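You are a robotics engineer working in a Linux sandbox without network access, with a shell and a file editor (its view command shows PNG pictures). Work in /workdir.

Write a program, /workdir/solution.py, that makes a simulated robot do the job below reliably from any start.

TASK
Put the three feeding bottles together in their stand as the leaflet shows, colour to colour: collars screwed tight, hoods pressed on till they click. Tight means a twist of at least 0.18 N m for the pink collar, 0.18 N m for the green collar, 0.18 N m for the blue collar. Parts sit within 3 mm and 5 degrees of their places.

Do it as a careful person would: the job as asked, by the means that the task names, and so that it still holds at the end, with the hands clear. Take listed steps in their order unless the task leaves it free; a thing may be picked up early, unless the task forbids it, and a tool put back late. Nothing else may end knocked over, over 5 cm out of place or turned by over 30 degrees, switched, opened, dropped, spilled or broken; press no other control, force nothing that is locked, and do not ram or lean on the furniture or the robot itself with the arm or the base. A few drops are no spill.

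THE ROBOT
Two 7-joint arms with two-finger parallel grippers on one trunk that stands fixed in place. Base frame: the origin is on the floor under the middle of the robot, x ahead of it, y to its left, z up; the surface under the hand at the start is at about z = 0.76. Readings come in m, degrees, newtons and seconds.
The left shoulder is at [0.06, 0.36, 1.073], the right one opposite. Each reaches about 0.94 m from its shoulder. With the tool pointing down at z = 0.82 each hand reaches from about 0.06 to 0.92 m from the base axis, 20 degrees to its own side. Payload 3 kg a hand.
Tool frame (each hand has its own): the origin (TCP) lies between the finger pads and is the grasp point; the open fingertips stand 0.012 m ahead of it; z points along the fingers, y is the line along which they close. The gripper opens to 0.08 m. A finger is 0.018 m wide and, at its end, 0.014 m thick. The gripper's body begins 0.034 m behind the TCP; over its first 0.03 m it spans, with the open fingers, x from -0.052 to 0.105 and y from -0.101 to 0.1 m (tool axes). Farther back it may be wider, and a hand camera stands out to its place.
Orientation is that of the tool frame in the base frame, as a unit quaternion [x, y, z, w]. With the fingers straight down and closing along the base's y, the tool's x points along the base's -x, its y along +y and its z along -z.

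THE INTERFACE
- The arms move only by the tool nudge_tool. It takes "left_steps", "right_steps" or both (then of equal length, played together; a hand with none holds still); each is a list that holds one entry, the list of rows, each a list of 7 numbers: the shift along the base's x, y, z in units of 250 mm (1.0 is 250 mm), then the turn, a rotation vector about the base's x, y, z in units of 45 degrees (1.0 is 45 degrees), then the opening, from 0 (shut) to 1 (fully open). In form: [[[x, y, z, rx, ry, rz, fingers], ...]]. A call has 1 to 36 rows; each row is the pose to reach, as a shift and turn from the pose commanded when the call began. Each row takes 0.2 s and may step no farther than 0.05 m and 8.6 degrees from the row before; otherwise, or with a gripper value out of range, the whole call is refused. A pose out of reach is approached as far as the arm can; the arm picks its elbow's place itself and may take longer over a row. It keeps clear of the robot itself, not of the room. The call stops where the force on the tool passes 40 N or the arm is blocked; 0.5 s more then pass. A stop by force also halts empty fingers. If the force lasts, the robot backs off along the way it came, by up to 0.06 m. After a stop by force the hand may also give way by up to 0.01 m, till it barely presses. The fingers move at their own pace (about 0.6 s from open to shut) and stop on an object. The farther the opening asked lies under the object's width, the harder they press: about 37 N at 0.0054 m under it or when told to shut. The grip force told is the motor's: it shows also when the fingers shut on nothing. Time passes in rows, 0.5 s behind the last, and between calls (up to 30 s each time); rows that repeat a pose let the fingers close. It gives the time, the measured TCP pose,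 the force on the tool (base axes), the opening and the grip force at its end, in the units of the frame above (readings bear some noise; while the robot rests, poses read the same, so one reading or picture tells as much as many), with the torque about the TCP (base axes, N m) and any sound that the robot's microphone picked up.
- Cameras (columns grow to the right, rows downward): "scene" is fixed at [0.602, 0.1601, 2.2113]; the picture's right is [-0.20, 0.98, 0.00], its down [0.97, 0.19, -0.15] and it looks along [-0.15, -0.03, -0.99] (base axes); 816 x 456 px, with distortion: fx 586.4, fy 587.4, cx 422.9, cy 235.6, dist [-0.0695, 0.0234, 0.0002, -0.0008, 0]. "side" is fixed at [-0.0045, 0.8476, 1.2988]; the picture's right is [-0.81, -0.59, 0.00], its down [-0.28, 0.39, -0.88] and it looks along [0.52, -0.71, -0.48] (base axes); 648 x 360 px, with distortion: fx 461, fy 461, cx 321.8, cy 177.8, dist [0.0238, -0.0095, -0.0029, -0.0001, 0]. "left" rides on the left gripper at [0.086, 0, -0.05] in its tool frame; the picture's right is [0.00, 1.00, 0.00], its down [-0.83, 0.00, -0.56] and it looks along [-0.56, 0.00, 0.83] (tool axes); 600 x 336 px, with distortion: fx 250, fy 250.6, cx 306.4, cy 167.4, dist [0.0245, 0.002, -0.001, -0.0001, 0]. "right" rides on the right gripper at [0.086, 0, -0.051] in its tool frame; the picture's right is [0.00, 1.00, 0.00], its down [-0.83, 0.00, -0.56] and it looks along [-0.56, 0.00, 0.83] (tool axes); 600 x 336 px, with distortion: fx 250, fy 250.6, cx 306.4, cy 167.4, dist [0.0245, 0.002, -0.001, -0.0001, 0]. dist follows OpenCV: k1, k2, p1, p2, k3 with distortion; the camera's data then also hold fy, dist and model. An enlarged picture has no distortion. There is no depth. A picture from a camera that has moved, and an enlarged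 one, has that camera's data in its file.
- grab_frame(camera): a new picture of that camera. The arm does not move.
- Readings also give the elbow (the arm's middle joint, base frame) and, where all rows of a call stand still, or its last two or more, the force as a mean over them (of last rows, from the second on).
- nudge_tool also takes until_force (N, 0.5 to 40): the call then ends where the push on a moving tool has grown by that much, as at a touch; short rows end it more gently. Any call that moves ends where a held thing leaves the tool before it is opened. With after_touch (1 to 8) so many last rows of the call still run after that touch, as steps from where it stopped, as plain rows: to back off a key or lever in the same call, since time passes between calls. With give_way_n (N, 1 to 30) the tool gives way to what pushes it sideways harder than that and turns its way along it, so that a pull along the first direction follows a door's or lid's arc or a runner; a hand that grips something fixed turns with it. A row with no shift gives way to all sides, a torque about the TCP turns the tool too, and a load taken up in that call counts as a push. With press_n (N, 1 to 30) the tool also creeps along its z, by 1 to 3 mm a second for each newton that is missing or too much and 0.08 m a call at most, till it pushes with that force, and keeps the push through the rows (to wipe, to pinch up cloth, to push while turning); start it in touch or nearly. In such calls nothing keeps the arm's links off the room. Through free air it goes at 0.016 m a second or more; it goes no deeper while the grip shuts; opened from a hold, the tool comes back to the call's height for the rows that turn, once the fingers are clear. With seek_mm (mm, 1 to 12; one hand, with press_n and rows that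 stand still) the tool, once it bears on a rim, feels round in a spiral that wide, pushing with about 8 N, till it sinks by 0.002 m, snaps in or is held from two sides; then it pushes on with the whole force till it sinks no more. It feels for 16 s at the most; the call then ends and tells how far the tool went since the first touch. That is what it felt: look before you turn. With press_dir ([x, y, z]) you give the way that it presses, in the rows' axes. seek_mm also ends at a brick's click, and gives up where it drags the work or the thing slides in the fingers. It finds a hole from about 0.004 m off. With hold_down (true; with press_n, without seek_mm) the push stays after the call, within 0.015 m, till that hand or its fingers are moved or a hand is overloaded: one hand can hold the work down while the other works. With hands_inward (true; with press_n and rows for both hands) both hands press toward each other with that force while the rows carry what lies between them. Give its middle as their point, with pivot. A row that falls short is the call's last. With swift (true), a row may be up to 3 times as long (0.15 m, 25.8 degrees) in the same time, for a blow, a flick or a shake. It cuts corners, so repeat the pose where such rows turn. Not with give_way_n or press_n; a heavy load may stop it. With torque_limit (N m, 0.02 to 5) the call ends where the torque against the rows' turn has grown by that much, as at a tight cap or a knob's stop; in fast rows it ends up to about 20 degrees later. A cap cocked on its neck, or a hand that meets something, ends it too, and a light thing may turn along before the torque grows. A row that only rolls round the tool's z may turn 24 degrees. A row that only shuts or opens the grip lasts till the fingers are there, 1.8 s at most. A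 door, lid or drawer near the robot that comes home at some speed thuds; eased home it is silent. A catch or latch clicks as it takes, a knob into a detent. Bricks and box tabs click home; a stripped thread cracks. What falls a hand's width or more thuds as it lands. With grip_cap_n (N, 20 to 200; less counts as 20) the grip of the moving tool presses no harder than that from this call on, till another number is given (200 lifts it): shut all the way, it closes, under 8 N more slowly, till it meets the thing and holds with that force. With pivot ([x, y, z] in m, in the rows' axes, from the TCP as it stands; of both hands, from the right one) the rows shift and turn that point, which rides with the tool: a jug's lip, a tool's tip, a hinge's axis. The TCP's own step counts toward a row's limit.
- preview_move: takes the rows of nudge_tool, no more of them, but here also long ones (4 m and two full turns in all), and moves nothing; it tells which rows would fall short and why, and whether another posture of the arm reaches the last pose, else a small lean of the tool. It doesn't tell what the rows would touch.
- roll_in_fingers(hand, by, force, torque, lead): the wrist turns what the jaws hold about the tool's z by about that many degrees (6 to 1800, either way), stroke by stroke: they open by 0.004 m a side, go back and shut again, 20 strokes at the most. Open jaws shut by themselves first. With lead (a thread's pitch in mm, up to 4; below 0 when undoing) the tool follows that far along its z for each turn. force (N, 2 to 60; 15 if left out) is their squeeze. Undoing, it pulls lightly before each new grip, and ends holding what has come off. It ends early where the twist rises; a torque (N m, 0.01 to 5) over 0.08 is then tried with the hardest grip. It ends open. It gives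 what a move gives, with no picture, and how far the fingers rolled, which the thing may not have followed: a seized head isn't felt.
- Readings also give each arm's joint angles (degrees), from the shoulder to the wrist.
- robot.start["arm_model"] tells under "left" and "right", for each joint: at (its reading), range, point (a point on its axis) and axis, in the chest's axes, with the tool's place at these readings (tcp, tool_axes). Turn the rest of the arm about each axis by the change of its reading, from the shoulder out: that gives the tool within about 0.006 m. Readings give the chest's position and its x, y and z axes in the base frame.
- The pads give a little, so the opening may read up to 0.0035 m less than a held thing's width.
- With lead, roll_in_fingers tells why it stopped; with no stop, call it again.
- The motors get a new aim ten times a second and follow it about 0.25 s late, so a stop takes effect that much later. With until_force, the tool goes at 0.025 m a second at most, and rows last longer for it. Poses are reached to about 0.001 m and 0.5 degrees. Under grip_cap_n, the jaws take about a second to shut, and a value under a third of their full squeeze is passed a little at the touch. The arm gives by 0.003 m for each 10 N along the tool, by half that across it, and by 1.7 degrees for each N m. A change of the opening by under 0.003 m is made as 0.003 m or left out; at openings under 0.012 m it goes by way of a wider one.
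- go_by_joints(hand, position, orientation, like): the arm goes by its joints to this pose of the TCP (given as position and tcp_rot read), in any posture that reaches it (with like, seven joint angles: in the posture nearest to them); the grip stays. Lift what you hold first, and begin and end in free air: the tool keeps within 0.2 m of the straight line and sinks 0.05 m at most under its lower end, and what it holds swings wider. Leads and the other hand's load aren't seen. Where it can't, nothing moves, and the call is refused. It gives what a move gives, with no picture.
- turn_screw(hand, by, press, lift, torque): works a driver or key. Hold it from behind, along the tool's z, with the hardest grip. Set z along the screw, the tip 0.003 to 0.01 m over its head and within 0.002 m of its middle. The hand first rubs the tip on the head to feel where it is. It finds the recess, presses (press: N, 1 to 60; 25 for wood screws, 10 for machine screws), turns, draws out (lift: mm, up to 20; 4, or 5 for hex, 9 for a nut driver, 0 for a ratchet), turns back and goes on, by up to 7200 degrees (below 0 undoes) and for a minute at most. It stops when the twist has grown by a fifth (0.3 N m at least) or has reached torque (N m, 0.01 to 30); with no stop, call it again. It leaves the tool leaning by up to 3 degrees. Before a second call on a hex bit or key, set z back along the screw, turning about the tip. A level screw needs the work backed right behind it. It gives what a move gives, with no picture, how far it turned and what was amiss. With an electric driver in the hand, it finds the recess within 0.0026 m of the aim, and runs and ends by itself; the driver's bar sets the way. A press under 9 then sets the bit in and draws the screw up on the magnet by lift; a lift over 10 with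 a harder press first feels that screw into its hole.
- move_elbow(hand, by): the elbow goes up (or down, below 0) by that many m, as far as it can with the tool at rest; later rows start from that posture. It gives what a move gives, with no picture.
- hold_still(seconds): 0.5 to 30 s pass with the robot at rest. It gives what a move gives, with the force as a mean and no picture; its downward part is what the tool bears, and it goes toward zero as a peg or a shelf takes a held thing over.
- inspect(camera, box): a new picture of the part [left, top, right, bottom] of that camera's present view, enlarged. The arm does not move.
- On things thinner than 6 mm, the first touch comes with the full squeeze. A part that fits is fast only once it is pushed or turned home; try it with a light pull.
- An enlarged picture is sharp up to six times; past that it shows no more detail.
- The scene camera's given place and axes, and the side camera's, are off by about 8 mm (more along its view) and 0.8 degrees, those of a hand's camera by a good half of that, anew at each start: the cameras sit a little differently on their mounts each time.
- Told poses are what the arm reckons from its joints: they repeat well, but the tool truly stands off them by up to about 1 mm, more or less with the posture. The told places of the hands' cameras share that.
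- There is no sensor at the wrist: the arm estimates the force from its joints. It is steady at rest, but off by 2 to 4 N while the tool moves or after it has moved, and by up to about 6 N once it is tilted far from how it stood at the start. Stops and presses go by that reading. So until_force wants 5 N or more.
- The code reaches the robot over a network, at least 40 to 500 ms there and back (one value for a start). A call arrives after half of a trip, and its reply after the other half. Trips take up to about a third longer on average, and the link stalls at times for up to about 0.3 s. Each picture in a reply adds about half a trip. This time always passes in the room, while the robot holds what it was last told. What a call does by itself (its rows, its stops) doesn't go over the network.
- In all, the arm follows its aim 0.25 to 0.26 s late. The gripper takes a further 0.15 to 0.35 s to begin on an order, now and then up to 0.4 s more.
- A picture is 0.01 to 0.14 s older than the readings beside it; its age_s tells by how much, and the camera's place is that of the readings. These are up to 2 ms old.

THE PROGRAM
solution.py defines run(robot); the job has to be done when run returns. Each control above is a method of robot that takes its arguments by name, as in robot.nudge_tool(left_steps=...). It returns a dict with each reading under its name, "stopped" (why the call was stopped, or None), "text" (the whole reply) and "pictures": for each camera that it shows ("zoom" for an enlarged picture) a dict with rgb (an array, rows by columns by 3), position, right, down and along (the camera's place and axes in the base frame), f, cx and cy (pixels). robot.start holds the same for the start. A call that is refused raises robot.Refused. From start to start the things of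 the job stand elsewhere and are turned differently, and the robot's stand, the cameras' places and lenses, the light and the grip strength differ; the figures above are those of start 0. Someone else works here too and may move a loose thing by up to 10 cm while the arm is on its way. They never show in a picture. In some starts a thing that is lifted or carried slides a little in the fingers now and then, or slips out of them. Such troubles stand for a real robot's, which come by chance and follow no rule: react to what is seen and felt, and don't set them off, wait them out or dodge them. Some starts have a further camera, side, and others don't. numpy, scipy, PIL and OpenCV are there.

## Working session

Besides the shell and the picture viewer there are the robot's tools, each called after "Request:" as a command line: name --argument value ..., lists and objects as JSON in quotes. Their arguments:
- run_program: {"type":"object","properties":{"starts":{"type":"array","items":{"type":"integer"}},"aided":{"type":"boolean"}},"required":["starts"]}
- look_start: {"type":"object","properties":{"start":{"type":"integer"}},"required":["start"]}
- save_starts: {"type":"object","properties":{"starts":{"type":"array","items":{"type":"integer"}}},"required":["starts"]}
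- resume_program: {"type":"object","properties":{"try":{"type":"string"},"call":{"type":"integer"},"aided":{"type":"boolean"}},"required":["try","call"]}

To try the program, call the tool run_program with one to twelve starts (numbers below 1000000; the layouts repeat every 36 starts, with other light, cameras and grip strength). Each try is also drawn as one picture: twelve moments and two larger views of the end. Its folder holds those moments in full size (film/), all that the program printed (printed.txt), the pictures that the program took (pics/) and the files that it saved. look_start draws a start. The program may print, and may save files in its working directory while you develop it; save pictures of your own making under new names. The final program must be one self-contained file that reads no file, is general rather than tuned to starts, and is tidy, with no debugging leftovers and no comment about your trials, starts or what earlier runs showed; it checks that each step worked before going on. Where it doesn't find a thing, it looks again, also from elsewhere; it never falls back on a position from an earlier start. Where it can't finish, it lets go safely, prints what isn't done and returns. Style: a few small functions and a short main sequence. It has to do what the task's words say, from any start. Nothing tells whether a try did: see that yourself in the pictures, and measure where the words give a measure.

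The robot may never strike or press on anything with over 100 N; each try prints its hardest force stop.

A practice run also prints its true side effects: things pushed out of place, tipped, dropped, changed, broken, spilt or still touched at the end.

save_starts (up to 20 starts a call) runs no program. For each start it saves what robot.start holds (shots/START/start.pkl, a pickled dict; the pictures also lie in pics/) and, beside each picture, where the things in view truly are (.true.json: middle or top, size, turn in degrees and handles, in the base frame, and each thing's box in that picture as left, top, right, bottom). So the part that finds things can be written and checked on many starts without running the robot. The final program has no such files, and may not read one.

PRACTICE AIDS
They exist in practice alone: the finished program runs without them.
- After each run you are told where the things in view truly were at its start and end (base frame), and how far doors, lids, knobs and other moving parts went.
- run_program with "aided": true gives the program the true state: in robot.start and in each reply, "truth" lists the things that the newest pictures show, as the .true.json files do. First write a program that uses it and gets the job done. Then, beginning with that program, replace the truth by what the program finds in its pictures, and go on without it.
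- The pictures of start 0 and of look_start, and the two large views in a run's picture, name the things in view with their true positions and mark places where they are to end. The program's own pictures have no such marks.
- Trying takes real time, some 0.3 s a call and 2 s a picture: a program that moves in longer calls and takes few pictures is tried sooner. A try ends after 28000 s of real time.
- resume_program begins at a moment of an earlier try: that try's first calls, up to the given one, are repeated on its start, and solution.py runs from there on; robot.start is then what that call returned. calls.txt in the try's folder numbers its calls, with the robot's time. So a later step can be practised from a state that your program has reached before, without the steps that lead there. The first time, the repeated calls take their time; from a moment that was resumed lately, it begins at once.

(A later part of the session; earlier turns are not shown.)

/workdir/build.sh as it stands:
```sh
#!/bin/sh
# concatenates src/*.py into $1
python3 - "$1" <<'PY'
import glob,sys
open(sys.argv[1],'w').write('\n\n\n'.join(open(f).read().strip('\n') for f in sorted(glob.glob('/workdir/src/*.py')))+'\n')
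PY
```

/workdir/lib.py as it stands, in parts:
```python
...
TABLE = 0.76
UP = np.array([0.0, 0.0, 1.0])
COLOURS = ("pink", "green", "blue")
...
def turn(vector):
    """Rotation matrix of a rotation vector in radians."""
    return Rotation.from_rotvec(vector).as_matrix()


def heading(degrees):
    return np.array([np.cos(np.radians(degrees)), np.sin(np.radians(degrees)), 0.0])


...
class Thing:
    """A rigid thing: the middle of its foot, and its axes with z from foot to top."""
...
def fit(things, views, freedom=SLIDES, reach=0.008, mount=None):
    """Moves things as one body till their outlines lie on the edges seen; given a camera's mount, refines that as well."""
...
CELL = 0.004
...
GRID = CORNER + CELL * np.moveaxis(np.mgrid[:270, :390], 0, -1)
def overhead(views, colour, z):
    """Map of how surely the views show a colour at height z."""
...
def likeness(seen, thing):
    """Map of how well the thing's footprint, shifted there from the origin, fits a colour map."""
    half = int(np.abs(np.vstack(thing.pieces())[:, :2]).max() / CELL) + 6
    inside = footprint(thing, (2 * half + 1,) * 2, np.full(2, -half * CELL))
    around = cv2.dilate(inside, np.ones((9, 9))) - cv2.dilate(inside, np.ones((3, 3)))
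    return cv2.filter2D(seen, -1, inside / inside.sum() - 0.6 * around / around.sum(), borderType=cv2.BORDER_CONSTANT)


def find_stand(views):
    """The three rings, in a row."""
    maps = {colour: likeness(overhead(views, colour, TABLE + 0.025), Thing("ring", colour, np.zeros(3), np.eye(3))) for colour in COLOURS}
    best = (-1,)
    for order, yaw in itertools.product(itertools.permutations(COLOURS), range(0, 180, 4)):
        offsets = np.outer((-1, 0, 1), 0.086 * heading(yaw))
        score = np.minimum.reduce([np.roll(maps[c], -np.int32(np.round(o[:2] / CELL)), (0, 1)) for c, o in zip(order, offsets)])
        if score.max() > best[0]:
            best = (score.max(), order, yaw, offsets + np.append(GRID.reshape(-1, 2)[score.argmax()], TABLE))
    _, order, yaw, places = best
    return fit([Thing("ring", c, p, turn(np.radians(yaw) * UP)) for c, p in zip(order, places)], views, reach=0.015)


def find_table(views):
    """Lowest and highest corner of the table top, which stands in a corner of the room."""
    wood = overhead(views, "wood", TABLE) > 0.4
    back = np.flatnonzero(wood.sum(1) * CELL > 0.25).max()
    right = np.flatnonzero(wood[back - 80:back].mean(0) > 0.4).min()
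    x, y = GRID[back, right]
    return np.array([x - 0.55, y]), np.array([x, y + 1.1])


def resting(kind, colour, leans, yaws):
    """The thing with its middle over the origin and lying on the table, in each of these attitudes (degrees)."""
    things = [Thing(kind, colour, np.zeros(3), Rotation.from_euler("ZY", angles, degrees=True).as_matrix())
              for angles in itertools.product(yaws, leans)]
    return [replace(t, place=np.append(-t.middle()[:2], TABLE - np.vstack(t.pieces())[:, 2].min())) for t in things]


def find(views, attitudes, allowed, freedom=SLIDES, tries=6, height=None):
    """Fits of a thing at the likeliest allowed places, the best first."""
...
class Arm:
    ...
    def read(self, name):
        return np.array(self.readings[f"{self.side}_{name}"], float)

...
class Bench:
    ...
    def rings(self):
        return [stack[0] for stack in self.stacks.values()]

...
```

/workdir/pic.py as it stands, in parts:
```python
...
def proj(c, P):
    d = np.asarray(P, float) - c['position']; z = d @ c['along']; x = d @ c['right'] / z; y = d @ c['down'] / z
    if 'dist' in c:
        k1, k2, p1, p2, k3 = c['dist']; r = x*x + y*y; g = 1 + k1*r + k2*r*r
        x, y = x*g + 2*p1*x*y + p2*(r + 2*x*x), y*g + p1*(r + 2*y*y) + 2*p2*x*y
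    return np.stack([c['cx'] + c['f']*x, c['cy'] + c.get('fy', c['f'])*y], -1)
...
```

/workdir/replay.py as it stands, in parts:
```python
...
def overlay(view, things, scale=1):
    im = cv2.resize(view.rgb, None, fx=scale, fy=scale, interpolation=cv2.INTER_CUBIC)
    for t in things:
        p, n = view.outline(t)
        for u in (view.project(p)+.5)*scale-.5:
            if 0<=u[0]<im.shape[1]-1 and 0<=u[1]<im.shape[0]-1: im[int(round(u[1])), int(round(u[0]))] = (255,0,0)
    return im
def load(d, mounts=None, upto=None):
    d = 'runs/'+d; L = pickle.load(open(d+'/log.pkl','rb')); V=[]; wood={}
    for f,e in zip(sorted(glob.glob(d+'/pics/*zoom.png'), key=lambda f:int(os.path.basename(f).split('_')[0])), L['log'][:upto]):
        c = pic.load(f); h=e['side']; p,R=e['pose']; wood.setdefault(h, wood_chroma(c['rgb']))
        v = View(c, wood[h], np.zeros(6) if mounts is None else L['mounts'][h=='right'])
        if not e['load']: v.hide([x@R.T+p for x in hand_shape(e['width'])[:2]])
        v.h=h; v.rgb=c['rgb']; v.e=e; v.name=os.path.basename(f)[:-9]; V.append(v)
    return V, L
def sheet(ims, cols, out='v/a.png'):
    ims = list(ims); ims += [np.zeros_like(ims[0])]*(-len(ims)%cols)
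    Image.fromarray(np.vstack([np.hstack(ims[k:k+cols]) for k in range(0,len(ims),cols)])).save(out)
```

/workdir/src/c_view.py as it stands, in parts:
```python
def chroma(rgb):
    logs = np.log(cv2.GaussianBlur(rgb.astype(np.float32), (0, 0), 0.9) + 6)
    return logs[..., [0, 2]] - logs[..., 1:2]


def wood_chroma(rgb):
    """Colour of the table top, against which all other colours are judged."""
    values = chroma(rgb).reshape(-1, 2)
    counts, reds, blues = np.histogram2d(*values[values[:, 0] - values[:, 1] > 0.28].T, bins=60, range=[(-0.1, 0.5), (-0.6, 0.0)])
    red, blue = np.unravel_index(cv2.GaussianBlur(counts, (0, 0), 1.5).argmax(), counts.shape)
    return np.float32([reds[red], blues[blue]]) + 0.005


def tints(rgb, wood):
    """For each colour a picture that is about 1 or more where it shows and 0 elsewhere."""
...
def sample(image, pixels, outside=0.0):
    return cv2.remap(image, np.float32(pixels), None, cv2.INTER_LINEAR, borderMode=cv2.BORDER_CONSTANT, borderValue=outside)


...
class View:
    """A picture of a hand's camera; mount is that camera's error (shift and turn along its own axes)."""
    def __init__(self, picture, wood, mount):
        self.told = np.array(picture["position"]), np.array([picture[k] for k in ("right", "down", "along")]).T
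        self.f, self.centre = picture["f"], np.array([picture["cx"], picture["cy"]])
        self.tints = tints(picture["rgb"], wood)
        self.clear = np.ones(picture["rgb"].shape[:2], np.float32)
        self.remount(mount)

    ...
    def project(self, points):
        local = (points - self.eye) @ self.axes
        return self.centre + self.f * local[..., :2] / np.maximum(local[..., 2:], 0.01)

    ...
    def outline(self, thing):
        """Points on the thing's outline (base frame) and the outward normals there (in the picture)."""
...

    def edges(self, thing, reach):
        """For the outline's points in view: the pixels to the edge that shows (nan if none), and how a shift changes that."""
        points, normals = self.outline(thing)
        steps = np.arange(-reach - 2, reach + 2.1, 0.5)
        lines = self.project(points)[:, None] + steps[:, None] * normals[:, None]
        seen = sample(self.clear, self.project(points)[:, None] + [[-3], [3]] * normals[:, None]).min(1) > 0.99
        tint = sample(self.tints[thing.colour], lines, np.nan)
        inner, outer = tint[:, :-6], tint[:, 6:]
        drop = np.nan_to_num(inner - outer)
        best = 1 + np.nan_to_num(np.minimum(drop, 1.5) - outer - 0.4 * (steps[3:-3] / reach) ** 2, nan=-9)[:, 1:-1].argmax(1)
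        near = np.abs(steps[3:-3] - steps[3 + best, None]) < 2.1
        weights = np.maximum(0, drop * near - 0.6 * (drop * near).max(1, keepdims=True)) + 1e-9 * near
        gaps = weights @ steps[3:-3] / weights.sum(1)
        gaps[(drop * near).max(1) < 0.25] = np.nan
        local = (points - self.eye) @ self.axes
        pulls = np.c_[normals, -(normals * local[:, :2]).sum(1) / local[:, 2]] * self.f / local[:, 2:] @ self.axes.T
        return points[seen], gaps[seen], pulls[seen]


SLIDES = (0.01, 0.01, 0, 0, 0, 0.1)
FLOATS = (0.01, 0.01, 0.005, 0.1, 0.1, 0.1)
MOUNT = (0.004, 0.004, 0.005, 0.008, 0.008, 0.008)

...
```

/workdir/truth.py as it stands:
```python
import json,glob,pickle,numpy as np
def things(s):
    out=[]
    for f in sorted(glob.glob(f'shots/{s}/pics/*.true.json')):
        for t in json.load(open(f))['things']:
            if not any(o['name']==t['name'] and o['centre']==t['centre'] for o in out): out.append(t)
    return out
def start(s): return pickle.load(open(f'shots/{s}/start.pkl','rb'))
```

```bash
cd /workdir && ls runs/019_start1 runs/019_start1/pics && cat runs/019_start1/printed.txt && python3 -c "
import truth
for t in truth.things(1): print({k:v for k,v in t.items() if k!='box'})
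"; cat pic.py mont.py
```

```text
runs/019_start1:
calls.txt
film
film.png
log.pkl
pics
printed.txt
solution.py

runs/019_start1/pics:
000_left.json
000_left.png
000_right.json
000_right.png
000_scene.json
000_scene.png
000_side.json
000_side.png
006_zoom.json
006_zoom.png
008_zoom.json
008_zoom.png
011_zoom.json
011_zoom.png
013_zoom.json
013_zoom.png
015_zoom.json
015_zoom.png
018_zoom.json
018_zoom.png
020_zoom.json
020_zoom.png
024_zoom.json
024_zoom.png
027_zoom.json
027_zoom.png
[[1.7, -2.4, -16.5, 2.6, 3.8, -10.4], [-0.3, -2.8, -1.6, -0.4, 4.4, 6.4]] 51
{'name': 'bottle stand', 'centre': [0.564, 0.182, 0.776], 'size': [0.26, 0.088, 0.032], 'yaw': -103.0, 'tilt': 0, 'foot_top_z': [0.76, 0.792]}
{'name': 'pink feeding bottle', 'centre': [0.448, 0.146, 0.817], 'size': [0.054, 0.054, 0.114], 'yaw': 1.0, 'tilt': 0, 'foot_top_z': [0.76, 0.874]}
{'name': 'vent tube', 'centre': [0.396, 0.527, 0.771], 'size': [0.04, 0.038, 0.102], 'yaw': 127.0, 'tilt': 81, 'foot_top_z': [0.745, 0.798]}
{'name': 'teat', 'centre': [0.458, -0.12, 0.782], 'size': [0.04, 0.04, 0.044], 'yaw': -98.0, 'tilt': 0, 'foot_top_z': [0.76, 0.804]}
{'name': 'green feeding bottle', 'centre': [0.688, 0.489, 0.817], 'size': [0.054, 0.054, 0.114], 'yaw': 128.0, 'tilt': 0, 'foot_top_z': [0.76, 0.874]}
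{'name': 'vent tube', 'centre': [0.513, 0.572, 0.775], 'size': [0.04, 0.038, 0.102], 'yaw': 31.0, 'tilt': 77, 'foot_top_z': [0.745, 0.806]}
{'name': 'teat', 'centre': [0.361, 0.172, 0.782], 'size': [0.04, 0.04, 0.044], 'yaw': 155.0, 'tilt': 0, 'foot_top_z': [0.76, 0.804]}
{'name': 'blue feeding bottle', 'centre': [0.591, 0.378, 0.817], 'size': [0.054, 0.054, 0.114], 'yaw': -34.0, 'tilt': 0, 'foot_top_z': [0.76, 0.874]}
{'name': 'vent tube', 'centre': [0.405, 0.255, 0.771], 'size': [0.04, 0.038, 0.102], 'yaw': 70.0, 'tilt': 81, 'foot_top_z': [0.745, 0.798]}
{'name': 'teat', 'centre': [0.39, 0.052, 0.782], 'size': [0.04, 0.04, 0.044], 'yaw': 167.0, 'tilt': 0, 'foot_top_z': [0.76, 0.804]}
{'name': 'pink collar', 'centre': [0.546, -0.12, 0.769], 'size': [0.054, 0.054, 0.019], 'yaw': -36.0, 'tilt': 0, 'foot_top_z': [0.76, 0.779]}
{'name': 'pink hood', 'centre': [0.387, -0.208, 0.785], 'size': [0.054, 0.053, 0.05], 'yaw': -92.0, 'tilt': 0, 'foot_top_z': [0.76, 0.809]}
{'name': 'green collar', 'centre': [0.493, -0.023, 0.769], 'size': [0.054, 0.054, 0.019], 'yaw': -45.0, 'tilt': 0, 'foot_top_z': [0.76, 0.779]}
{'name': 'green hood', 'centre': [0.687, -0.126, 0.785], 'size': [0.054, 0.053, 0.05], 'yaw': -28.0, 'tilt': 0, 'foot_top_z': [0.76, 0.809]}
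{'name': 'blue collar', 'centre': [0.568, -0.336, 0.769], 'size': [0.054, 0.054, 0.019], 'yaw': 109.0, 'tilt': 0, 'foot_top_z': [0.76, 0.779]}
{'name': 'blue hood', 'centre': [0.523, -0.221, 0.785], 'size': [0.054, 0.053, 0.05], 'yaw': 105.0, 'tilt': 0, 'foot_top_z': [0.76, 0.809]}
import json, numpy as np, cv2
from PIL import Image
def load(path):
    c = json.load(open(path[:-4] + '.json'))
    for k in ('position', 'right', 'down', 'along', 'dist'):
        if k in c: c[k] = np.array(c[k], float)
    c['rgb'] = np.array(Image.open(path).convert('RGB')); return c
def proj(c, P):
    d = np.asarray(P, float) - c['position']; z = d @ c['along']; x = d @ c['right'] / z; y = d @ c['down'] / z
    if 'dist' in c:
        k1, k2, p1, p2, k3 = c['dist']; r = x*x + y*y; g = 1 + k1*r + k2*r*r
        x, y = x*g + 2*p1*x*y + p2*(r + 2*x*x), y*g + p1*(r + 2*y*y) + 2*p2*x*y
    return np.stack([c['cx'] + c['f']*x, c['cy'] + c.get('fy', c['f'])*y], -1)
def ray(c, uv):
    K = np.array([[c['f'], 0, c['cx']], [0, c.get('fy', c['f']), c['cy']], [0, 0, 1]])
    x, y = cv2.undistortPoints(np.array([[uv]], float), K, c.get('dist', np.zeros(5)))[0, 0]
    return x*c['right'] + y*c['down'] + c['along']
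def onz(c, uv, z):
    r = ray(c, uv); return c['position'] + r*(z - c['position'][2])/r[2]
def tri(views):
    A = np.zeros((3, 3)); b = np.zeros(3)
    for c, uv in views:
        r = ray(c, uv); r /= np.linalg.norm(r); M = np.eye(3) - np.outer(r, r); A += M; b += M @ c['position']
    return np.linalg.solve(A, b)
def ortho(c, z, x0, x1, y0, y1, res):
    X, Y = np.meshgrid(np.arange(x1, x0, -res), np.arange(y1, y0, -res), indexing='ij')
    uv = proj(c, np.stack([X, Y, np.full_like(X, z)], -1)).astype(np.float32)
    return cv2.remap(c['rgb'], uv[..., 0], uv[..., 1], cv2.INTER_CUBIC)
import sys
from PIL import Image, ImageDraw
out, cols, size = sys.argv[1], int(sys.argv[2]), int(sys.argv[3]); files = sys.argv[4:]
ims = [Image.open(f).convert('RGB') for f in files]
ims = [i.resize((size, round(i.height*size/i.width)), Image.LANCZOS) for i in ims]
h = max(i.height for i in ims); rows = -(-len(ims)//cols)
W = Image.new('RGB', (cols*size, rows*h))
for k, (i, f) in enumerate(zip(ims, files)):
    ImageDraw.Draw(i).text((3, 3), f.split('/')[-1][:-4], fill=(255, 0, 0)); W.paste(i, (k % cols*size, k//cols*h))
W.save(out)
```

```bash
cd /workdir && python3 - <<'E'
import re
s=open('src/d_find.py').read()
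old=s[s.index('def find_stand'):s.index('def find_table')]
new='''def find_stand(views):
    """The three rings, in a row on their white plate."""
    maps = {colour: likeness(overhead(views, colour, TABLE + 0.025), Thing("ring", colour, np.zeros(3), np.eye(3))) for colour in COLOURS}
    white, guesses = overhead(views, "white", TABLE + 0.01), []
    for yaw in range(0, 180, 4):
        frame, offsets = turn(np.radians(yaw) * UP), np.outer((-1, 0, 1), 0.086 * heading(yaw))
        plate = likeness(white, Thing("stand", "white", np.zeros(3), frame))
        for order in itertools.permutations(COLOURS):
            score = plate + 2 * np.minimum.reduce([np.roll(maps[c], -np.int32(np.round(o[:2] / CELL)), (0, 1)) for c, o in zip(order, offsets)])
            middle = np.append(GRID.reshape(-1, 2)[score.argmax()], TABLE)
            guesses.append((score.max(), [Thing("ring", c, middle + o, frame) for c, o in zip(order, offsets)]))
    guesses.sort(key=lambda guess: -guess[0])
    found = []
    while guesses and len(found) < 3:
        found.append(fit(guesses[0][1], views, reach=0.015))
        guesses = [guess for guess in guesses if np.linalg.norm(guess[1][1].place - guesses[0][1][1].place) > 0.03]
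    return max(found, key=lambda rings: rings[0].match)


'''
open('src/d_find.py','w').write(s.replace(old,new))
E
./build.sh lib.py
cat > t2.py <<'E'
from replay import *
def tr(s):
    return truth.things(s%36)
for d,s in (('019_start1',1),('019_start15',15)):
    V,L=load(d,upto=5)
    t0=time.time(); r=find_stand(V); print(d,[(x.colour,x.place.round(4).tolist()) for x in r],r[0].match,time.time()-t0, tr(s)[0]['centre'], tr(s)[0]['yaw'])
V,L=load('019_start1',mounts=1)
T=tr(1)
for t in L['things']:
    t=Thing(**t); m=t.middle()
    if t.kind in ('ring','leaflet','rack','stand'): continue
    o=min(T,key=lambda o:np.linalg.norm(o['centre']-m))
    print(t,o['name'],((m-o['centre'])*1000).round(1),round(t.match,2))
E
python3 t2.py
```

```text
019_start1 [('blue', [0.5451, 0.0977, 0.76]), ('green', [0.5648, 0.1815, 0.76]), ('pink', [0.5844, 0.2652, 0.76])] 0.612691466083151 0.3698127269744873 [0.564, 0.182, 0.776] -103.0
019_start15 [('pink', [0.3201, 0.0322, 0.76]), ('green', [0.3975, 0.0697, 0.76]), ('blue', [0.4749, 0.1072, 0.76])] 0.5248306997742663 0.3910989761352539 [0.396, 0.077, 0.776] 25.0
pink collar pink collar [-0.6 -0.7  0.7] 0.97
green collar green collar [-1.5 -0.3  0.7] 0.86
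pink hood pink hood [-2.3 -2.2 -0.2] 0.82
teat teat [-2.7 -0.3  0.1] 0.8
tube vent tube [-3.8 -0.6  5. ] 0.75
blue collar blue collar [-1.7 -2.6  0.7] 0.73
teat teat [ 0.5 -2.3  0.1] 0.72
green bottle green feeding bottle [0.4 3.5 0. ] 0.7
pink bottle pink feeding bottle [-1.2  0.1  0. ] 0.69
tube vent tube [-4.   4.2  1.8] 0.69
green hood green hood [ 0.8  1.5 -0.2] 0.67
teat teat [-1.   0.3  0.1] 0.67
tube vent tube [-2.8  0.3  1.3] 0.66
blue bottle blue feeding bottle [1.  1.8 0. ] 0.49
blue hood blue feeding bottle [  2.9   9.6 -32.2] 0.47
```

```bash
cd /workdir && cat > t3.py <<'E'
from replay import *
V,L=load('019_start1',mounts=1)
T=[Thing(**t) for t in L['things']]
sheet([overlay(v,T) for v in V[:6]],2)
E
python3 t3.py
```

```text
(no output)
```

View /workdir/v/a.png

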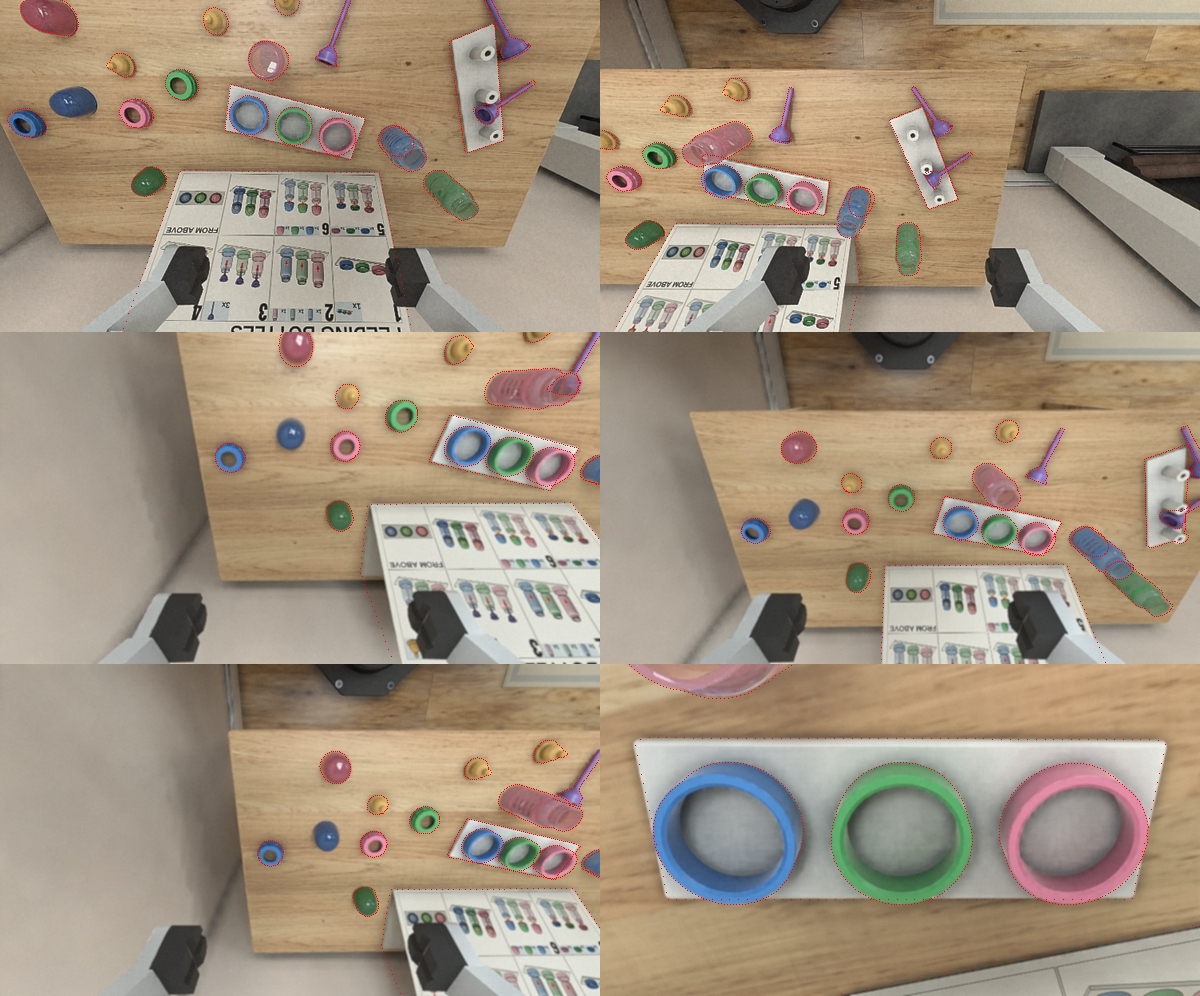

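```bash
cd /workdir && cat >> replay.py <<'E'
def true_things(s, T=None):
    out=[]
    for t in (T or truth.things(s%36)):
        n=t['name']; c=np.array(t['centre'])
        if n=='vent tube' or n=='bottle stand' or 'leaflet' in n: continue
        kind=n.split()[-1]; col='amber' if kind=='teat' else n.split()[0]
        out.append(Thing(kind,col,np.array([c[0],c[1],TABLE]),np.eye(3)))
    return out
E
cat > t4.py <<'E'
from replay import *
for d,s in (('019_start1',1),('019_start15',15)):
    V,L=load(d)
    T=true_things(s)
    for h in ('left','right'):
        vs=[v for v in V if v.h==h]; m=np.zeros(6)
        r=fit(T,vs,np.zeros(6),0.012,m); r=fit(T,vs,np.zeros(6),0.004,m)
        print(d,h,(m*1000).round(1),round(r[0].match,2), (L['mounts'][h=='right']*1000).round(1))
V,L=load('019_start1',mounts=1)
al=np.ones(GRID.shape[:2],bool)
for t in find(V[:5],resting('hood','blue',[0],[0]),al): print(t.place.round(3),t.match)
v=V[2]; p=v.project(np.array([.523,-.221,.79])).astype(int)
print(v.rgb[p[1]-2:p[1]+8,p[0]], v.tints['blue'][p[1]-15:p[1]+15,p[0]].round(1))
c=chroma(v.rgb)[p[1]+6,p[0]]-wood_chroma(v.rgb); print(c, .86*c[0]+.5*c[1], .86*c[1]-.5*c[0])
E
python3 t4.py
```

```text
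019_start1 left [  3.1  -3.  -12.2   1.3  -1.   -8.6] 0.64 [  1.7  -2.4 -16.5   2.6   3.8 -10.4]
019_start1 right [-2.6 -3.9  2.  -5.3 10.5  6. ] 0.59 [-0.3 -2.8 -1.6 -0.4  4.4  6.4]
019_start15 left [ 3.1  0.8 -1.1  8.3 -8.6  5.6] 0.65 [-1.2 -2.7 -0.3 25.3 -2.7  3.7]
019_start15 right [ 8.1  5.3 -1.5 11.6 -3.  -1.6] 0.69 [ 11.6   3.2  -9.7  20.  -10.4 -13.1]
[ 0.569 -0.342  0.76 ] 0.4873096446700508
[0.594 0.388 0.76 ] 0.46774193548387094
[ 0.528 -0.225  0.76 ] 0.4077669902912621
[0.546 0.103 0.76 ] 0.37109375
[0.546 0.103 0.76 ] 0.3671875
[0.619 0.415 0.76 ] 0.3493975903614458
[[ 70  93 129]
 [ 59  85 126]
 [ 60  88 130]
 [ 59  87 128]
 [ 61  88 127]
 [ 67  92 130]
 [ 73  96 133]
 [ 75  97 133]
 [ 73  96 131]
 [ 72  95 130]] [0.5 1.  1.5 1.9 2.1 2.2 2.  1.7 1.4 1.2 1.  1.1 1.3 1.8 2.3 2.4 2.4 2.3
 2.2 2.  1.9 1.9 1.9 2.  2.  1.9 1.6 1.  0.1 0. ]
[-0.4008174  0.5487021] -0.0703519 0.67229253
```

```bash
cd /workdir && cat >> replay.py <<'E'
def crop(v, t, half=40, scale=4, tint=False, reach=3):
    c=np.int32(v.project(t.middle())); pad=200
    src = v.rgb if not tint else np.repeat(np.uint8(np.clip(v.tints[t.colour]*100,0,255))[...,None],3,2)
    im=cv2.copyMakeBorder(src,pad,pad,pad,pad,cv2.BORDER_CONSTANT)
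    c=np.clip(c,-pad+half,np.array(v.rgb.shape[1::-1])+pad-half-1)
    im=cv2.resize(im[c[1]+pad-half:c[1]+pad+half,c[0]+pad-half:c[0]+pad+half],None,fx=scale,fy=scale,interpolation=cv2.INTER_CUBIC)
    p,n=v.outline(t)
    def dot(u,col):
        u=(u-c+half+.5)*scale-.5
        if 0<=u[0]<im.shape[1]-1 and 0<=u[1]<im.shape[0]-1: im[int(u[1]):int(u[1])+2,int(u[0]):int(u[0])+2]=col
    for u in v.project(p): dot(u,(255,0,0))
    pts,gaps,_=v.edges(t,reach)
    for q,g in zip(pts,gaps):
        k=np.argmin(np.linalg.norm(p-q,axis=1))
        if np.isfinite(g): dot(v.project(q)+g*n[k],(255,255,0))
    return im
E
cat > t5.py <<'E'
from replay import *
V,L=load('019_start1',mounts=1)
T=true_things(1)
ims=[]
for name in ('blue hood','blue bottle'):
    t=[x for x in T if str(x)==name][0]
    vs=[V[k] for k in ((0,2,3,4) if 'hood' in name else (0,1,3,4))]
    ims+=[crop(v,t,36) for v in vs]+[crop(v,t,36,tint=True) for v in vs]
sheet(ims,4)
E
python3 t5.py
```

```text
(no output)
```

View /workdir/v/a.png

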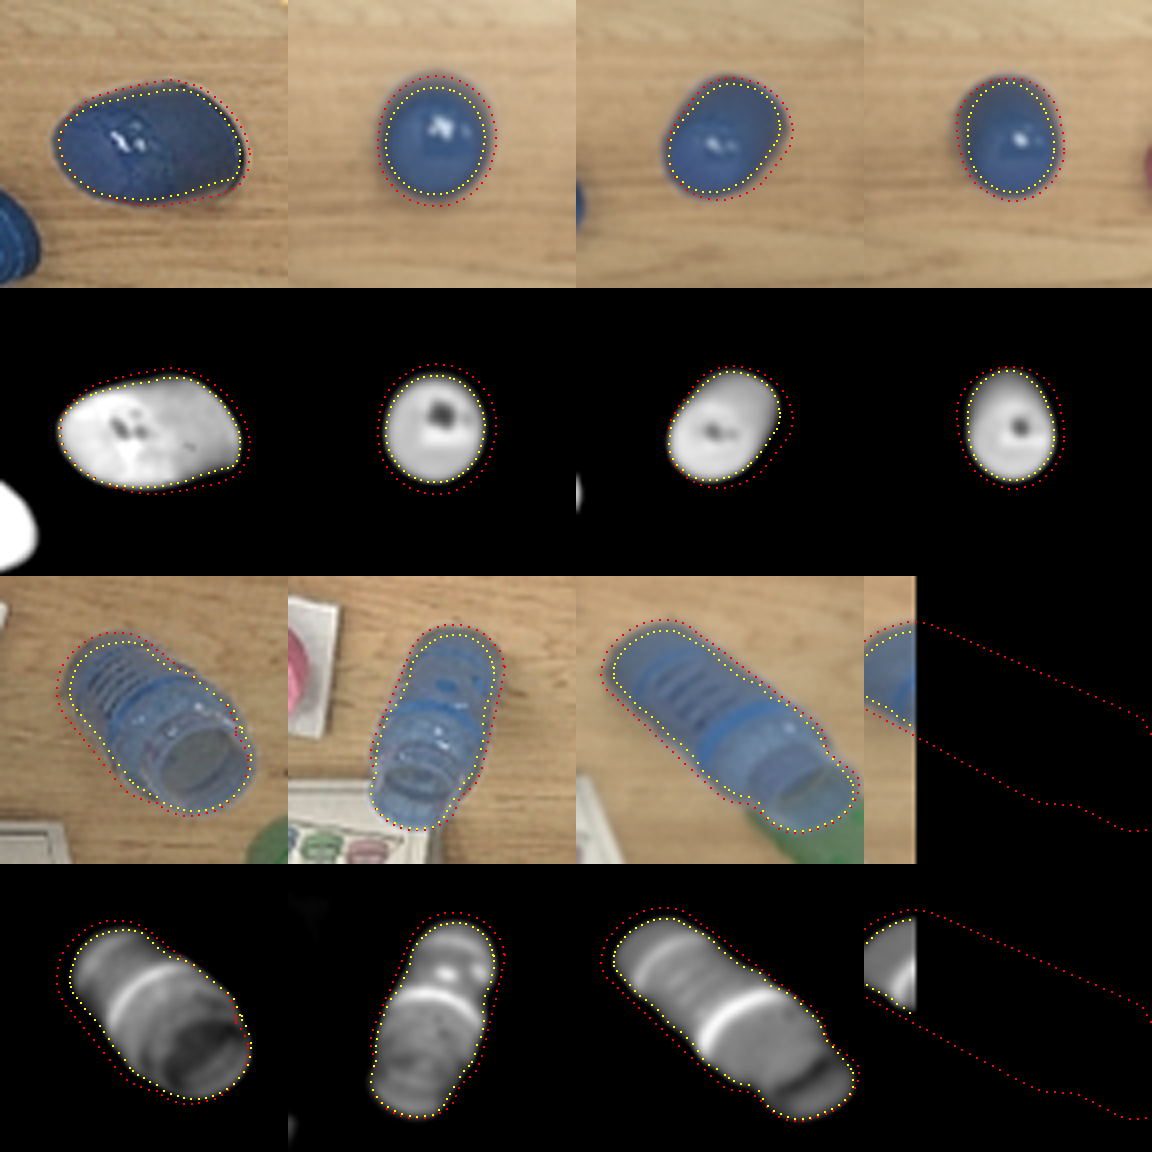

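```bash
cd /workdir && python3 - <<'E'
s=open('src/c_view.py').read()
old=s[s.index('    def edges(self'):s.index('SLIDES =')]
new='''    def edges(self, thing, reach):
        """For the outline's points in view: the pixels to the edge that shows (nan if none), and how a shift changes that."""
        points, normals = self.outline(thing)
        pixels, normals = self.project(points)[:, None], normals[:, None]
        steps = np.arange(-reach - 3, reach + 2.1, 0.5)[:, None]
        tint = sample(self.tints[thing.colour], pixels + steps * normals, np.nan)
        drop = np.nan_to_num(tint[:, :-6] - tint[:, 6:])
        best = np.nan_to_num(np.minimum(drop, 1.5) - tint[:, 6:] - 0.4 * (steps[3:-3, 0] / reach) ** 2, nan=-9).argmax(1)
        across = steps[3 + best, None] + np.arange(-2.5, 4.1, 0.5)[:, None]
        colours = sample(self.rgb, pixels + across * normals)
        colours = colours - colours[:, -2:].mean(1, keepdims=True)
        inner = colours[:, :2].mean(1, keepdims=True)
        cover = np.clip((colours * inner).sum(2) / ((inner ** 2).sum(2) + 1), 0, 1)
        gaps = np.where(drop[np.arange(len(best)), best] > 0.25, across[:, 0, 0] - 0.25 + 0.5 * cover.sum(1), np.nan)
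        local = (points - self.eye) @ self.axes
        pulls = np.c_[normals[:, 0], -(normals[:, 0] * local[:, :2]).sum(1) / local[:, 2]] * self.f / local[:, 2:] @ self.axes.T
        seen = sample(self.clear, pixels + [[-3], [3]] * normals).min(1) > 0.99
        return points[seen], gaps[seen], pulls[seen]


'''
s=s.replace(old,new).replace('''        self.tints = tints(picture["rgb"], wood)''','''        self.rgb, self.tints = np.float32(picture["rgb"]), tints(picture["rgb"], wood)''').replace("MOUNT = (0.004, 0.004, 0.005,","MOUNT = (0.004, 0.004, 0.008,")
open('src/c_view.py','w').write(s)
s=open('replay.py').read()
s=s.replace("v.rgb=c['rgb']","v.im=c['rgb']").replace("cv2.resize(view.rgb","cv2.resize(view.im").replace("src = v.rgb if","src = v.im if")
open('replay.py','w').write(s)
E
./build.sh lib.py; python3 t5.py
cat > t4.py <<'E'
from replay import *
for d,s in (('019_start1',1),('019_start15',15)):
    V,L=load(d)
    T=true_things(s)
    for h in ('left','right'):
        vs=[v for v in V if v.h==h]; m=np.zeros(6)
        r=fit(T,vs,np.zeros(6),0.012,m); r=fit(T,vs,np.zeros(6),0.004,m)
        print(d,h,(m*1000).round(1),round(r[0].match,2))
    for t in T:
        g=np.concatenate([v.edges(t,3)[1] for v in V]); r=fit([t],V)[0]
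        print('  ',t,'bias %.2f sd %.2f nan %.2f'%(np.nanmedian(g),1.48*np.nanmedian(abs(g-np.nanmedian(g))),np.isnan(g).mean()),((r.place-t.place)*1000).round(1),round(r.match,2))
E
python3 t4.py
```

```text
019_start1 left [  3.6  -4.  -11.2  -0.9  -2.5  -9. ] 0.84
019_start1 right [-1.7 -4.2  3.1 -5.8  9.3  4.5] 0.81
   pink bottle bias -0.22 sd 0.90 nan 0.01 [-0.2  0.1  0. ] 0.87
   teat bias 0.37 sd 1.18 nan 0.00 [ 1.2 -1.   0. ] 0.81
   green bottle bias -0.41 sd 0.43 nan 0.08 [-0.5 -0.5  0. ] 0.92
   teat bias 0.25 sd 1.80 nan 0.29 [-0.2 -0.3  0. ] 0.38
   blue bottle bias -0.82 sd 0.70 nan 0.07 [0.6 0.9 0. ] 0.83
   teat bias 0.27 sd 1.56 nan 0.24 [1.9 0.6 0. ] 0.46
   pink collar bias -0.10 sd 0.86 nan 0.00 [-1.3  0.2  0. ] 0.95
   pink hood bias 0.06 sd 0.62 nan 0.00 [ 0.7 -0.6  0. ] 0.99
   green collar bias 0.32 sd 0.39 nan 0.00 [-0.4  0.   0. ] 1.0
   green hood bias -0.21 sd 0.38 nan 0.00 [-0.1  0.4  0. ] 1.0
   blue collar bias -0.01 sd 0.17 nan 0.00 [-0.2 -0.4  0. ] 1.0
   blue hood bias -0.46 sd 0.47 nan 0.00 [ 0.7 -0.2  0. ] 0.98
019_start15 left [  4.3  -0.2  -0.3   5.2 -12.6   6.6] 0.7
019_start15 right [ 6.3  0.3 -3.6 -0.4  0.6 -0.4] 0.75
   pink bottle bias -0.14 sd 1.03 nan 0.19 [ 0.5 -0.1  0. ] 0.67
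   teat bias 0.30 sd 1.59 nan 0.00 [1.7 1.  0. ] 0.69
   green bottle bias -0.42 sd 1.54 nan 0.01 [0.6 0.8 0. ] 0.77
   teat bias -0.14 sd 1.25 nan 0.00 [ 1.3 -1.5  0. ] 0.73
   blue bottle bias -0.13 sd 1.02 nan 0.15 [0.  0.1 0. ] 0.63
   teat bias 0.59 sd 1.50 nan 0.02 [ 0.4 -2.3  0. ] 0.67
   pink collar bias -0.33 sd 0.59 nan 0.00 [-0.6 -0.5  0. ] 0.95
   pink hood bias 0.02 sd 0.60 nan 0.00 [ 0.8 -0.6  0. ] 0.99
   green collar bias 0.67 sd 0.35 nan 0.00 [ 0.2 -0.8  0. ] 0.99
   green hood bias 0.11 sd 0.37 nan 0.00 [ 0.1 -0.1  0. ] 1.0
   blue collar bias -0.10 sd 0.39 nan 0.00 [ 0.2 -0.7  0. ] 1.0
   blue hood bias -0.42 sd 0.68 nan 0.00 [-0.1 -0.4  0. ] 0.99
```

View /workdir/v/a.png

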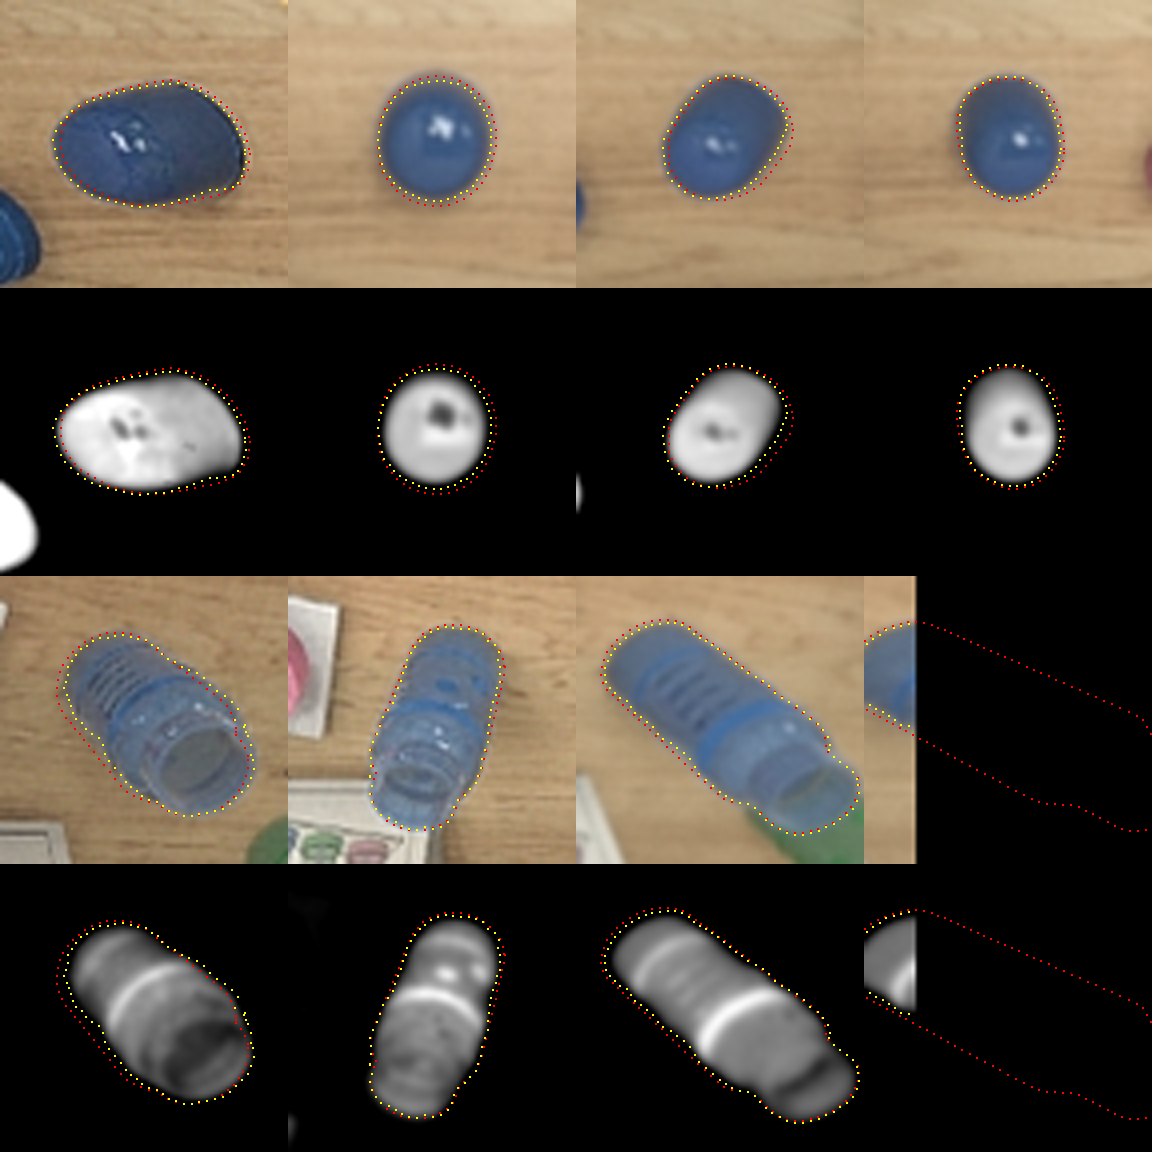

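```bash
cd /workdir && cat > t6.py <<'E'
from replay import *
def feats(name,im):
    f=np.float32(im); 
    if name=='rgb': return f
    l=np.log(f+6); m=l.mean(2,keepdims=True)
    if name.startswith('log'): return 150*(l-m+float(name[3:])*m)
    m=f.mean(2,keepdims=True)
    return f-m+float(name[3:])*m
for name in ('rgb','lin0.5','lin0.25','lin0','log0.5','log0.25','log0'):
  out={}
  for d,s in (('019_start1',1),('019_start15',15)):
    V,L=load(d)
    for v in V: v.rgb=feats(name,v.im)
    T=true_things(s)
    for h in ('left','right'):
        vs=[v for v in V if v.h==h]; m=np.zeros(6)
        r=fit(T,vs,np.zeros(6),0.012,m); r=fit(T,vs,np.zeros(6),0.004,m)
    for t in T:
        g=np.concatenate([v.edges(t,3)[1] for v in V]); r=fit([t],V)[0]
        out.setdefault(t.kind,[]).append([np.nanmedian(g),1.48*np.nanmedian(abs(g-np.nanmedian(g))),np.linalg.norm(r.place-t.place)*1000,r.match])
  print(name,{k:np.mean(v,0).round(2).tolist() for k,v in out.items()})
V,L=load('019_start1',mounts=1)
T=[t for t in true_things(1) if t.kind=='teat']
ims=[]
for t in T[1:]:
    vs=[v for v in V if sample(v.clear,v.project(t.middle())[None,None])[0,0]>0][:6]
    vs=(vs*2)[:6]
    ims+=[crop(v,t,24) for v in vs]+[crop(v,t,24,tint=True) for v in vs]
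sheet(ims,6)
E
python3 t6.py
```

```text
rgb {'bottle': [-0.36, 0.94, 0.6, 0.78], 'teat': [0.27, 1.48, 1.7, 0.62], 'collar': [0.07, 0.46, 0.78, 0.98], 'hood': [-0.15, 0.52, 0.63, 0.99]}
lin0.5 {'bottle': [-0.29, 0.89, 0.72, 0.78], 'teat': [0.05, 1.2, 1.23, 0.73], 'collar': [0.02, 0.39, 0.59, 1.0], 'hood': [-0.25, 0.51, 0.58, 0.98]}
lin0.25 {'bottle': [-0.3, 0.86, 0.73, 0.79], 'teat': [-0.31, 0.9, 1.1, 0.78], 'collar': [-0.01, 0.31, 0.54, 1.0], 'hood': [-0.32, 0.56, 0.49, 0.96]}
lin0 {'bottle': [-0.31, 0.84, 0.68, 0.79], 'teat': [-0.71, 0.66, 1.18, 0.76], 'collar': [-0.03, 0.31, 0.47, 1.0], 'hood': [-0.36, 0.59, 0.59, 0.96]}
log0.5 {'bottle': [-0.35, 0.93, 0.86, 0.77], 'teat': [0.13, 1.14, 1.1, 0.76], 'collar': [-0.05, 0.37, 0.6, 1.0], 'hood': [-0.44, 0.56, 0.6, 0.93]}
log0.25 {'bottle': [-0.37, 0.9, 0.87, 0.77], 'teat': [0.06, 1.0, 1.04, 0.8], 'collar': [-0.1, 0.33, 0.52, 1.0], 'hood': [-0.53, 0.59, 0.6, 0.91]}
log0 {'bottle': [-0.36, 0.91, 0.83, 0.77], 'teat': [-0.03, 0.93, 0.95, 0.81], 'collar': [-0.14, 0.36, 0.48, 1.0], 'hood': [-0.59, 0.65, 0.62, 0.89]}
```

View /workdir/v/a.png

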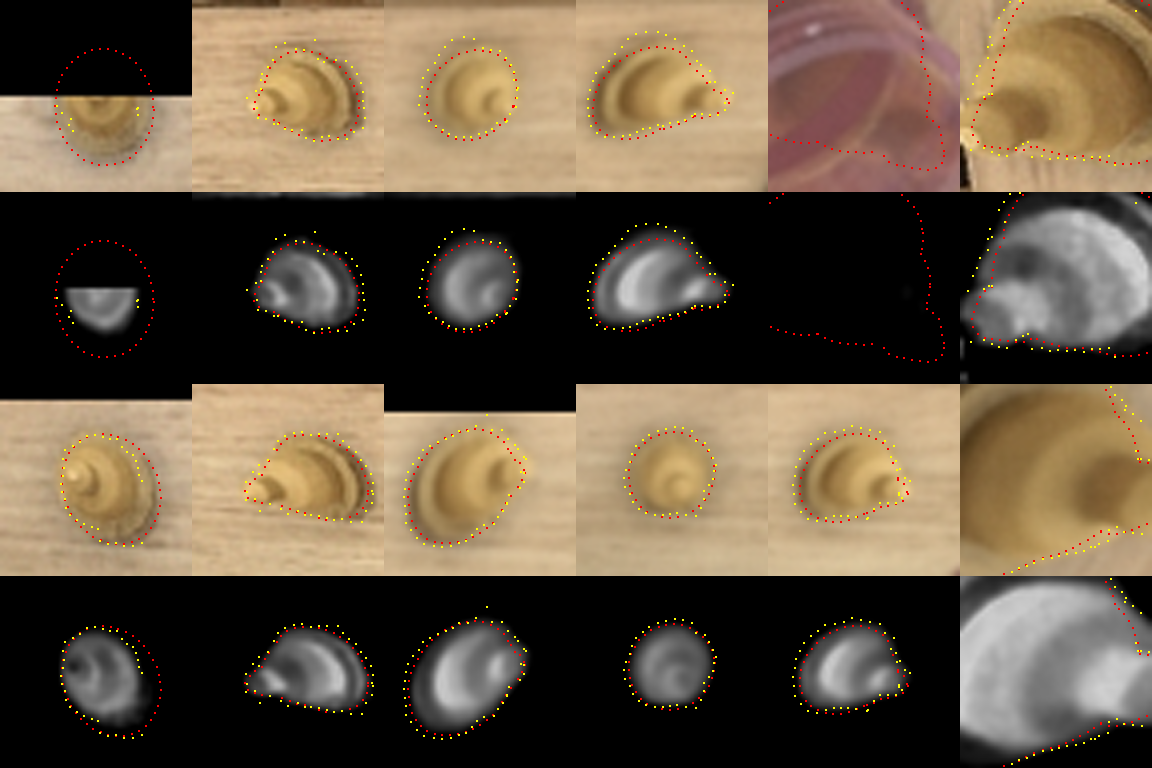

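```bash
cd /workdir && python3 - <<'E'
s=open('src/c_view.py').read()
s=s.replace('''        self.rgb, self.tints = np.float32(picture["rgb"]), tints(picture["rgb"], wood)''','''        self.hues = np.float32(picture["rgb"] - 0.75 * picture["rgb"].mean(2, keepdims=True))
        self.tints = tints(picture["rgb"], wood)''').replace("sample(self.rgb,","sample(self.hues,")
open('src/c_view.py','w').write(s)
E
./build.sh lib.py
cat > layouts.py <<'E'
"""rack, leaflet and table of the 36 layouts from the saved start pictures -> layouts.pkl"""
from replay import *
def undist(c):
    K=np.array([[c['f'],0,c['cx']],[0,c.get('fy',c['f']),c['cy']],[0,0,1]]); K2=K.copy(); K2[1,1]=K2[0,0]
    return dict(c,rgb=cv2.undistort(c['rgb'],K,np.array(c['dist'],float),None,K2))
def parts(s):
    out=true_things(s)
    for t in truth.things(s):
        if t['name']=='vent tube':
            R=Rotation.from_euler('ZY',[t['yaw']-90,t['tilt']],degrees=True).as_matrix()
            out.append(Thing('tube','purple',np.array(t['centre'])-0.051*R[:,2],R))
    return out
def rings(s):
    t=[t for t in truth.things(s) if t['name']=='bottle stand'][0]; c=np.array([*t['centre'][:2],TABLE])
    return [Thing('ring',col,c+k*0.086*heading(t['yaw']),turn(np.radians(t['yaw'])*UP)) for col,k in zip(COLOURS,(-1,0,1))]
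if __name__=='__main__':
    import lib
    out={}; ims=[]
    for s in range(36):
        V=[]
        P=parts(s)
        for cam in ('scene','side','left','right'):
            f=f'shots/{s}/pics/000_{cam}.png'
            if not os.path.exists(f): continue
            c=undist(pic.load(f)); 
            if cam=='scene':
                px=pic.proj(c,np.array([[.45,-.3,.76],[.75,.5,.76]])).astype(int); lo,hi=px.min(0),px.max(0)
                wood=wood_chroma(c['rgb'][lo[1]:hi[1],lo[0]:hi[0]])
            else: wood=wood_chroma(c['rgb'])
            v=View(c,wood,np.zeros(6)); v.im=c['rgb']; m=np.zeros(6)
            fit(P,[v],np.zeros(6),0.03,m); fit(P,[v],np.zeros(6),0.01,m); V.append(v)
        ims.append(V[0]); out[s]=V
    pickle.dump(out,open('/tmp/views36.pkl','wb'))
    sheet([cv2.resize(overlay(out[s][0],parts(s)+rings(s))[40:400,150:690],None,fx=.55,fy=.55,interpolation=cv2.INTER_AREA) for s in range(16)],4)
E
time python3 layouts.py; ls shots/3/pics; python3 - <<'E'
import json
print(json.load(open('/workdir/shots/3/pics/000_scene.true.json')).keys())
import sys; sys.path.insert(0,'/workdir')
import truth,os
os.chdir('/workdir')
print(set(t['name'] for s in range(36) for t in truth.things(s)), [len(truth.things(s)) for s in range(36)])
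E
```

```text
000_left.json
000_left.png
000_left.true.json
000_right.json
000_right.png
000_right.true.json
000_scene.json
000_scene.png
000_scene.true.json
000_side.json
000_side.png
000_side.true.json
dict_keys(['time_s', 'things'])
{'teat', 'green collar', 'vent tube', 'green hood', 'bottle stand', 'blue collar', 'pink hood', 'pink feeding bottle', 'blue feeding bottle', 'green feeding bottle', 'pink collar', 'blue hood'} [16, 16, 16, 16, 16, 16, 16, 16, 16, 16, 16, 16, 16, 16, 16, 16, 16, 16, 16, 16, 16, 16, 16, 16, 16, 16, 16, 16, 16, 16, 16, 16, 16, 16, 16, 16]
real	0m19.201s
user	0m16.046s
sys	0m3.273s
```

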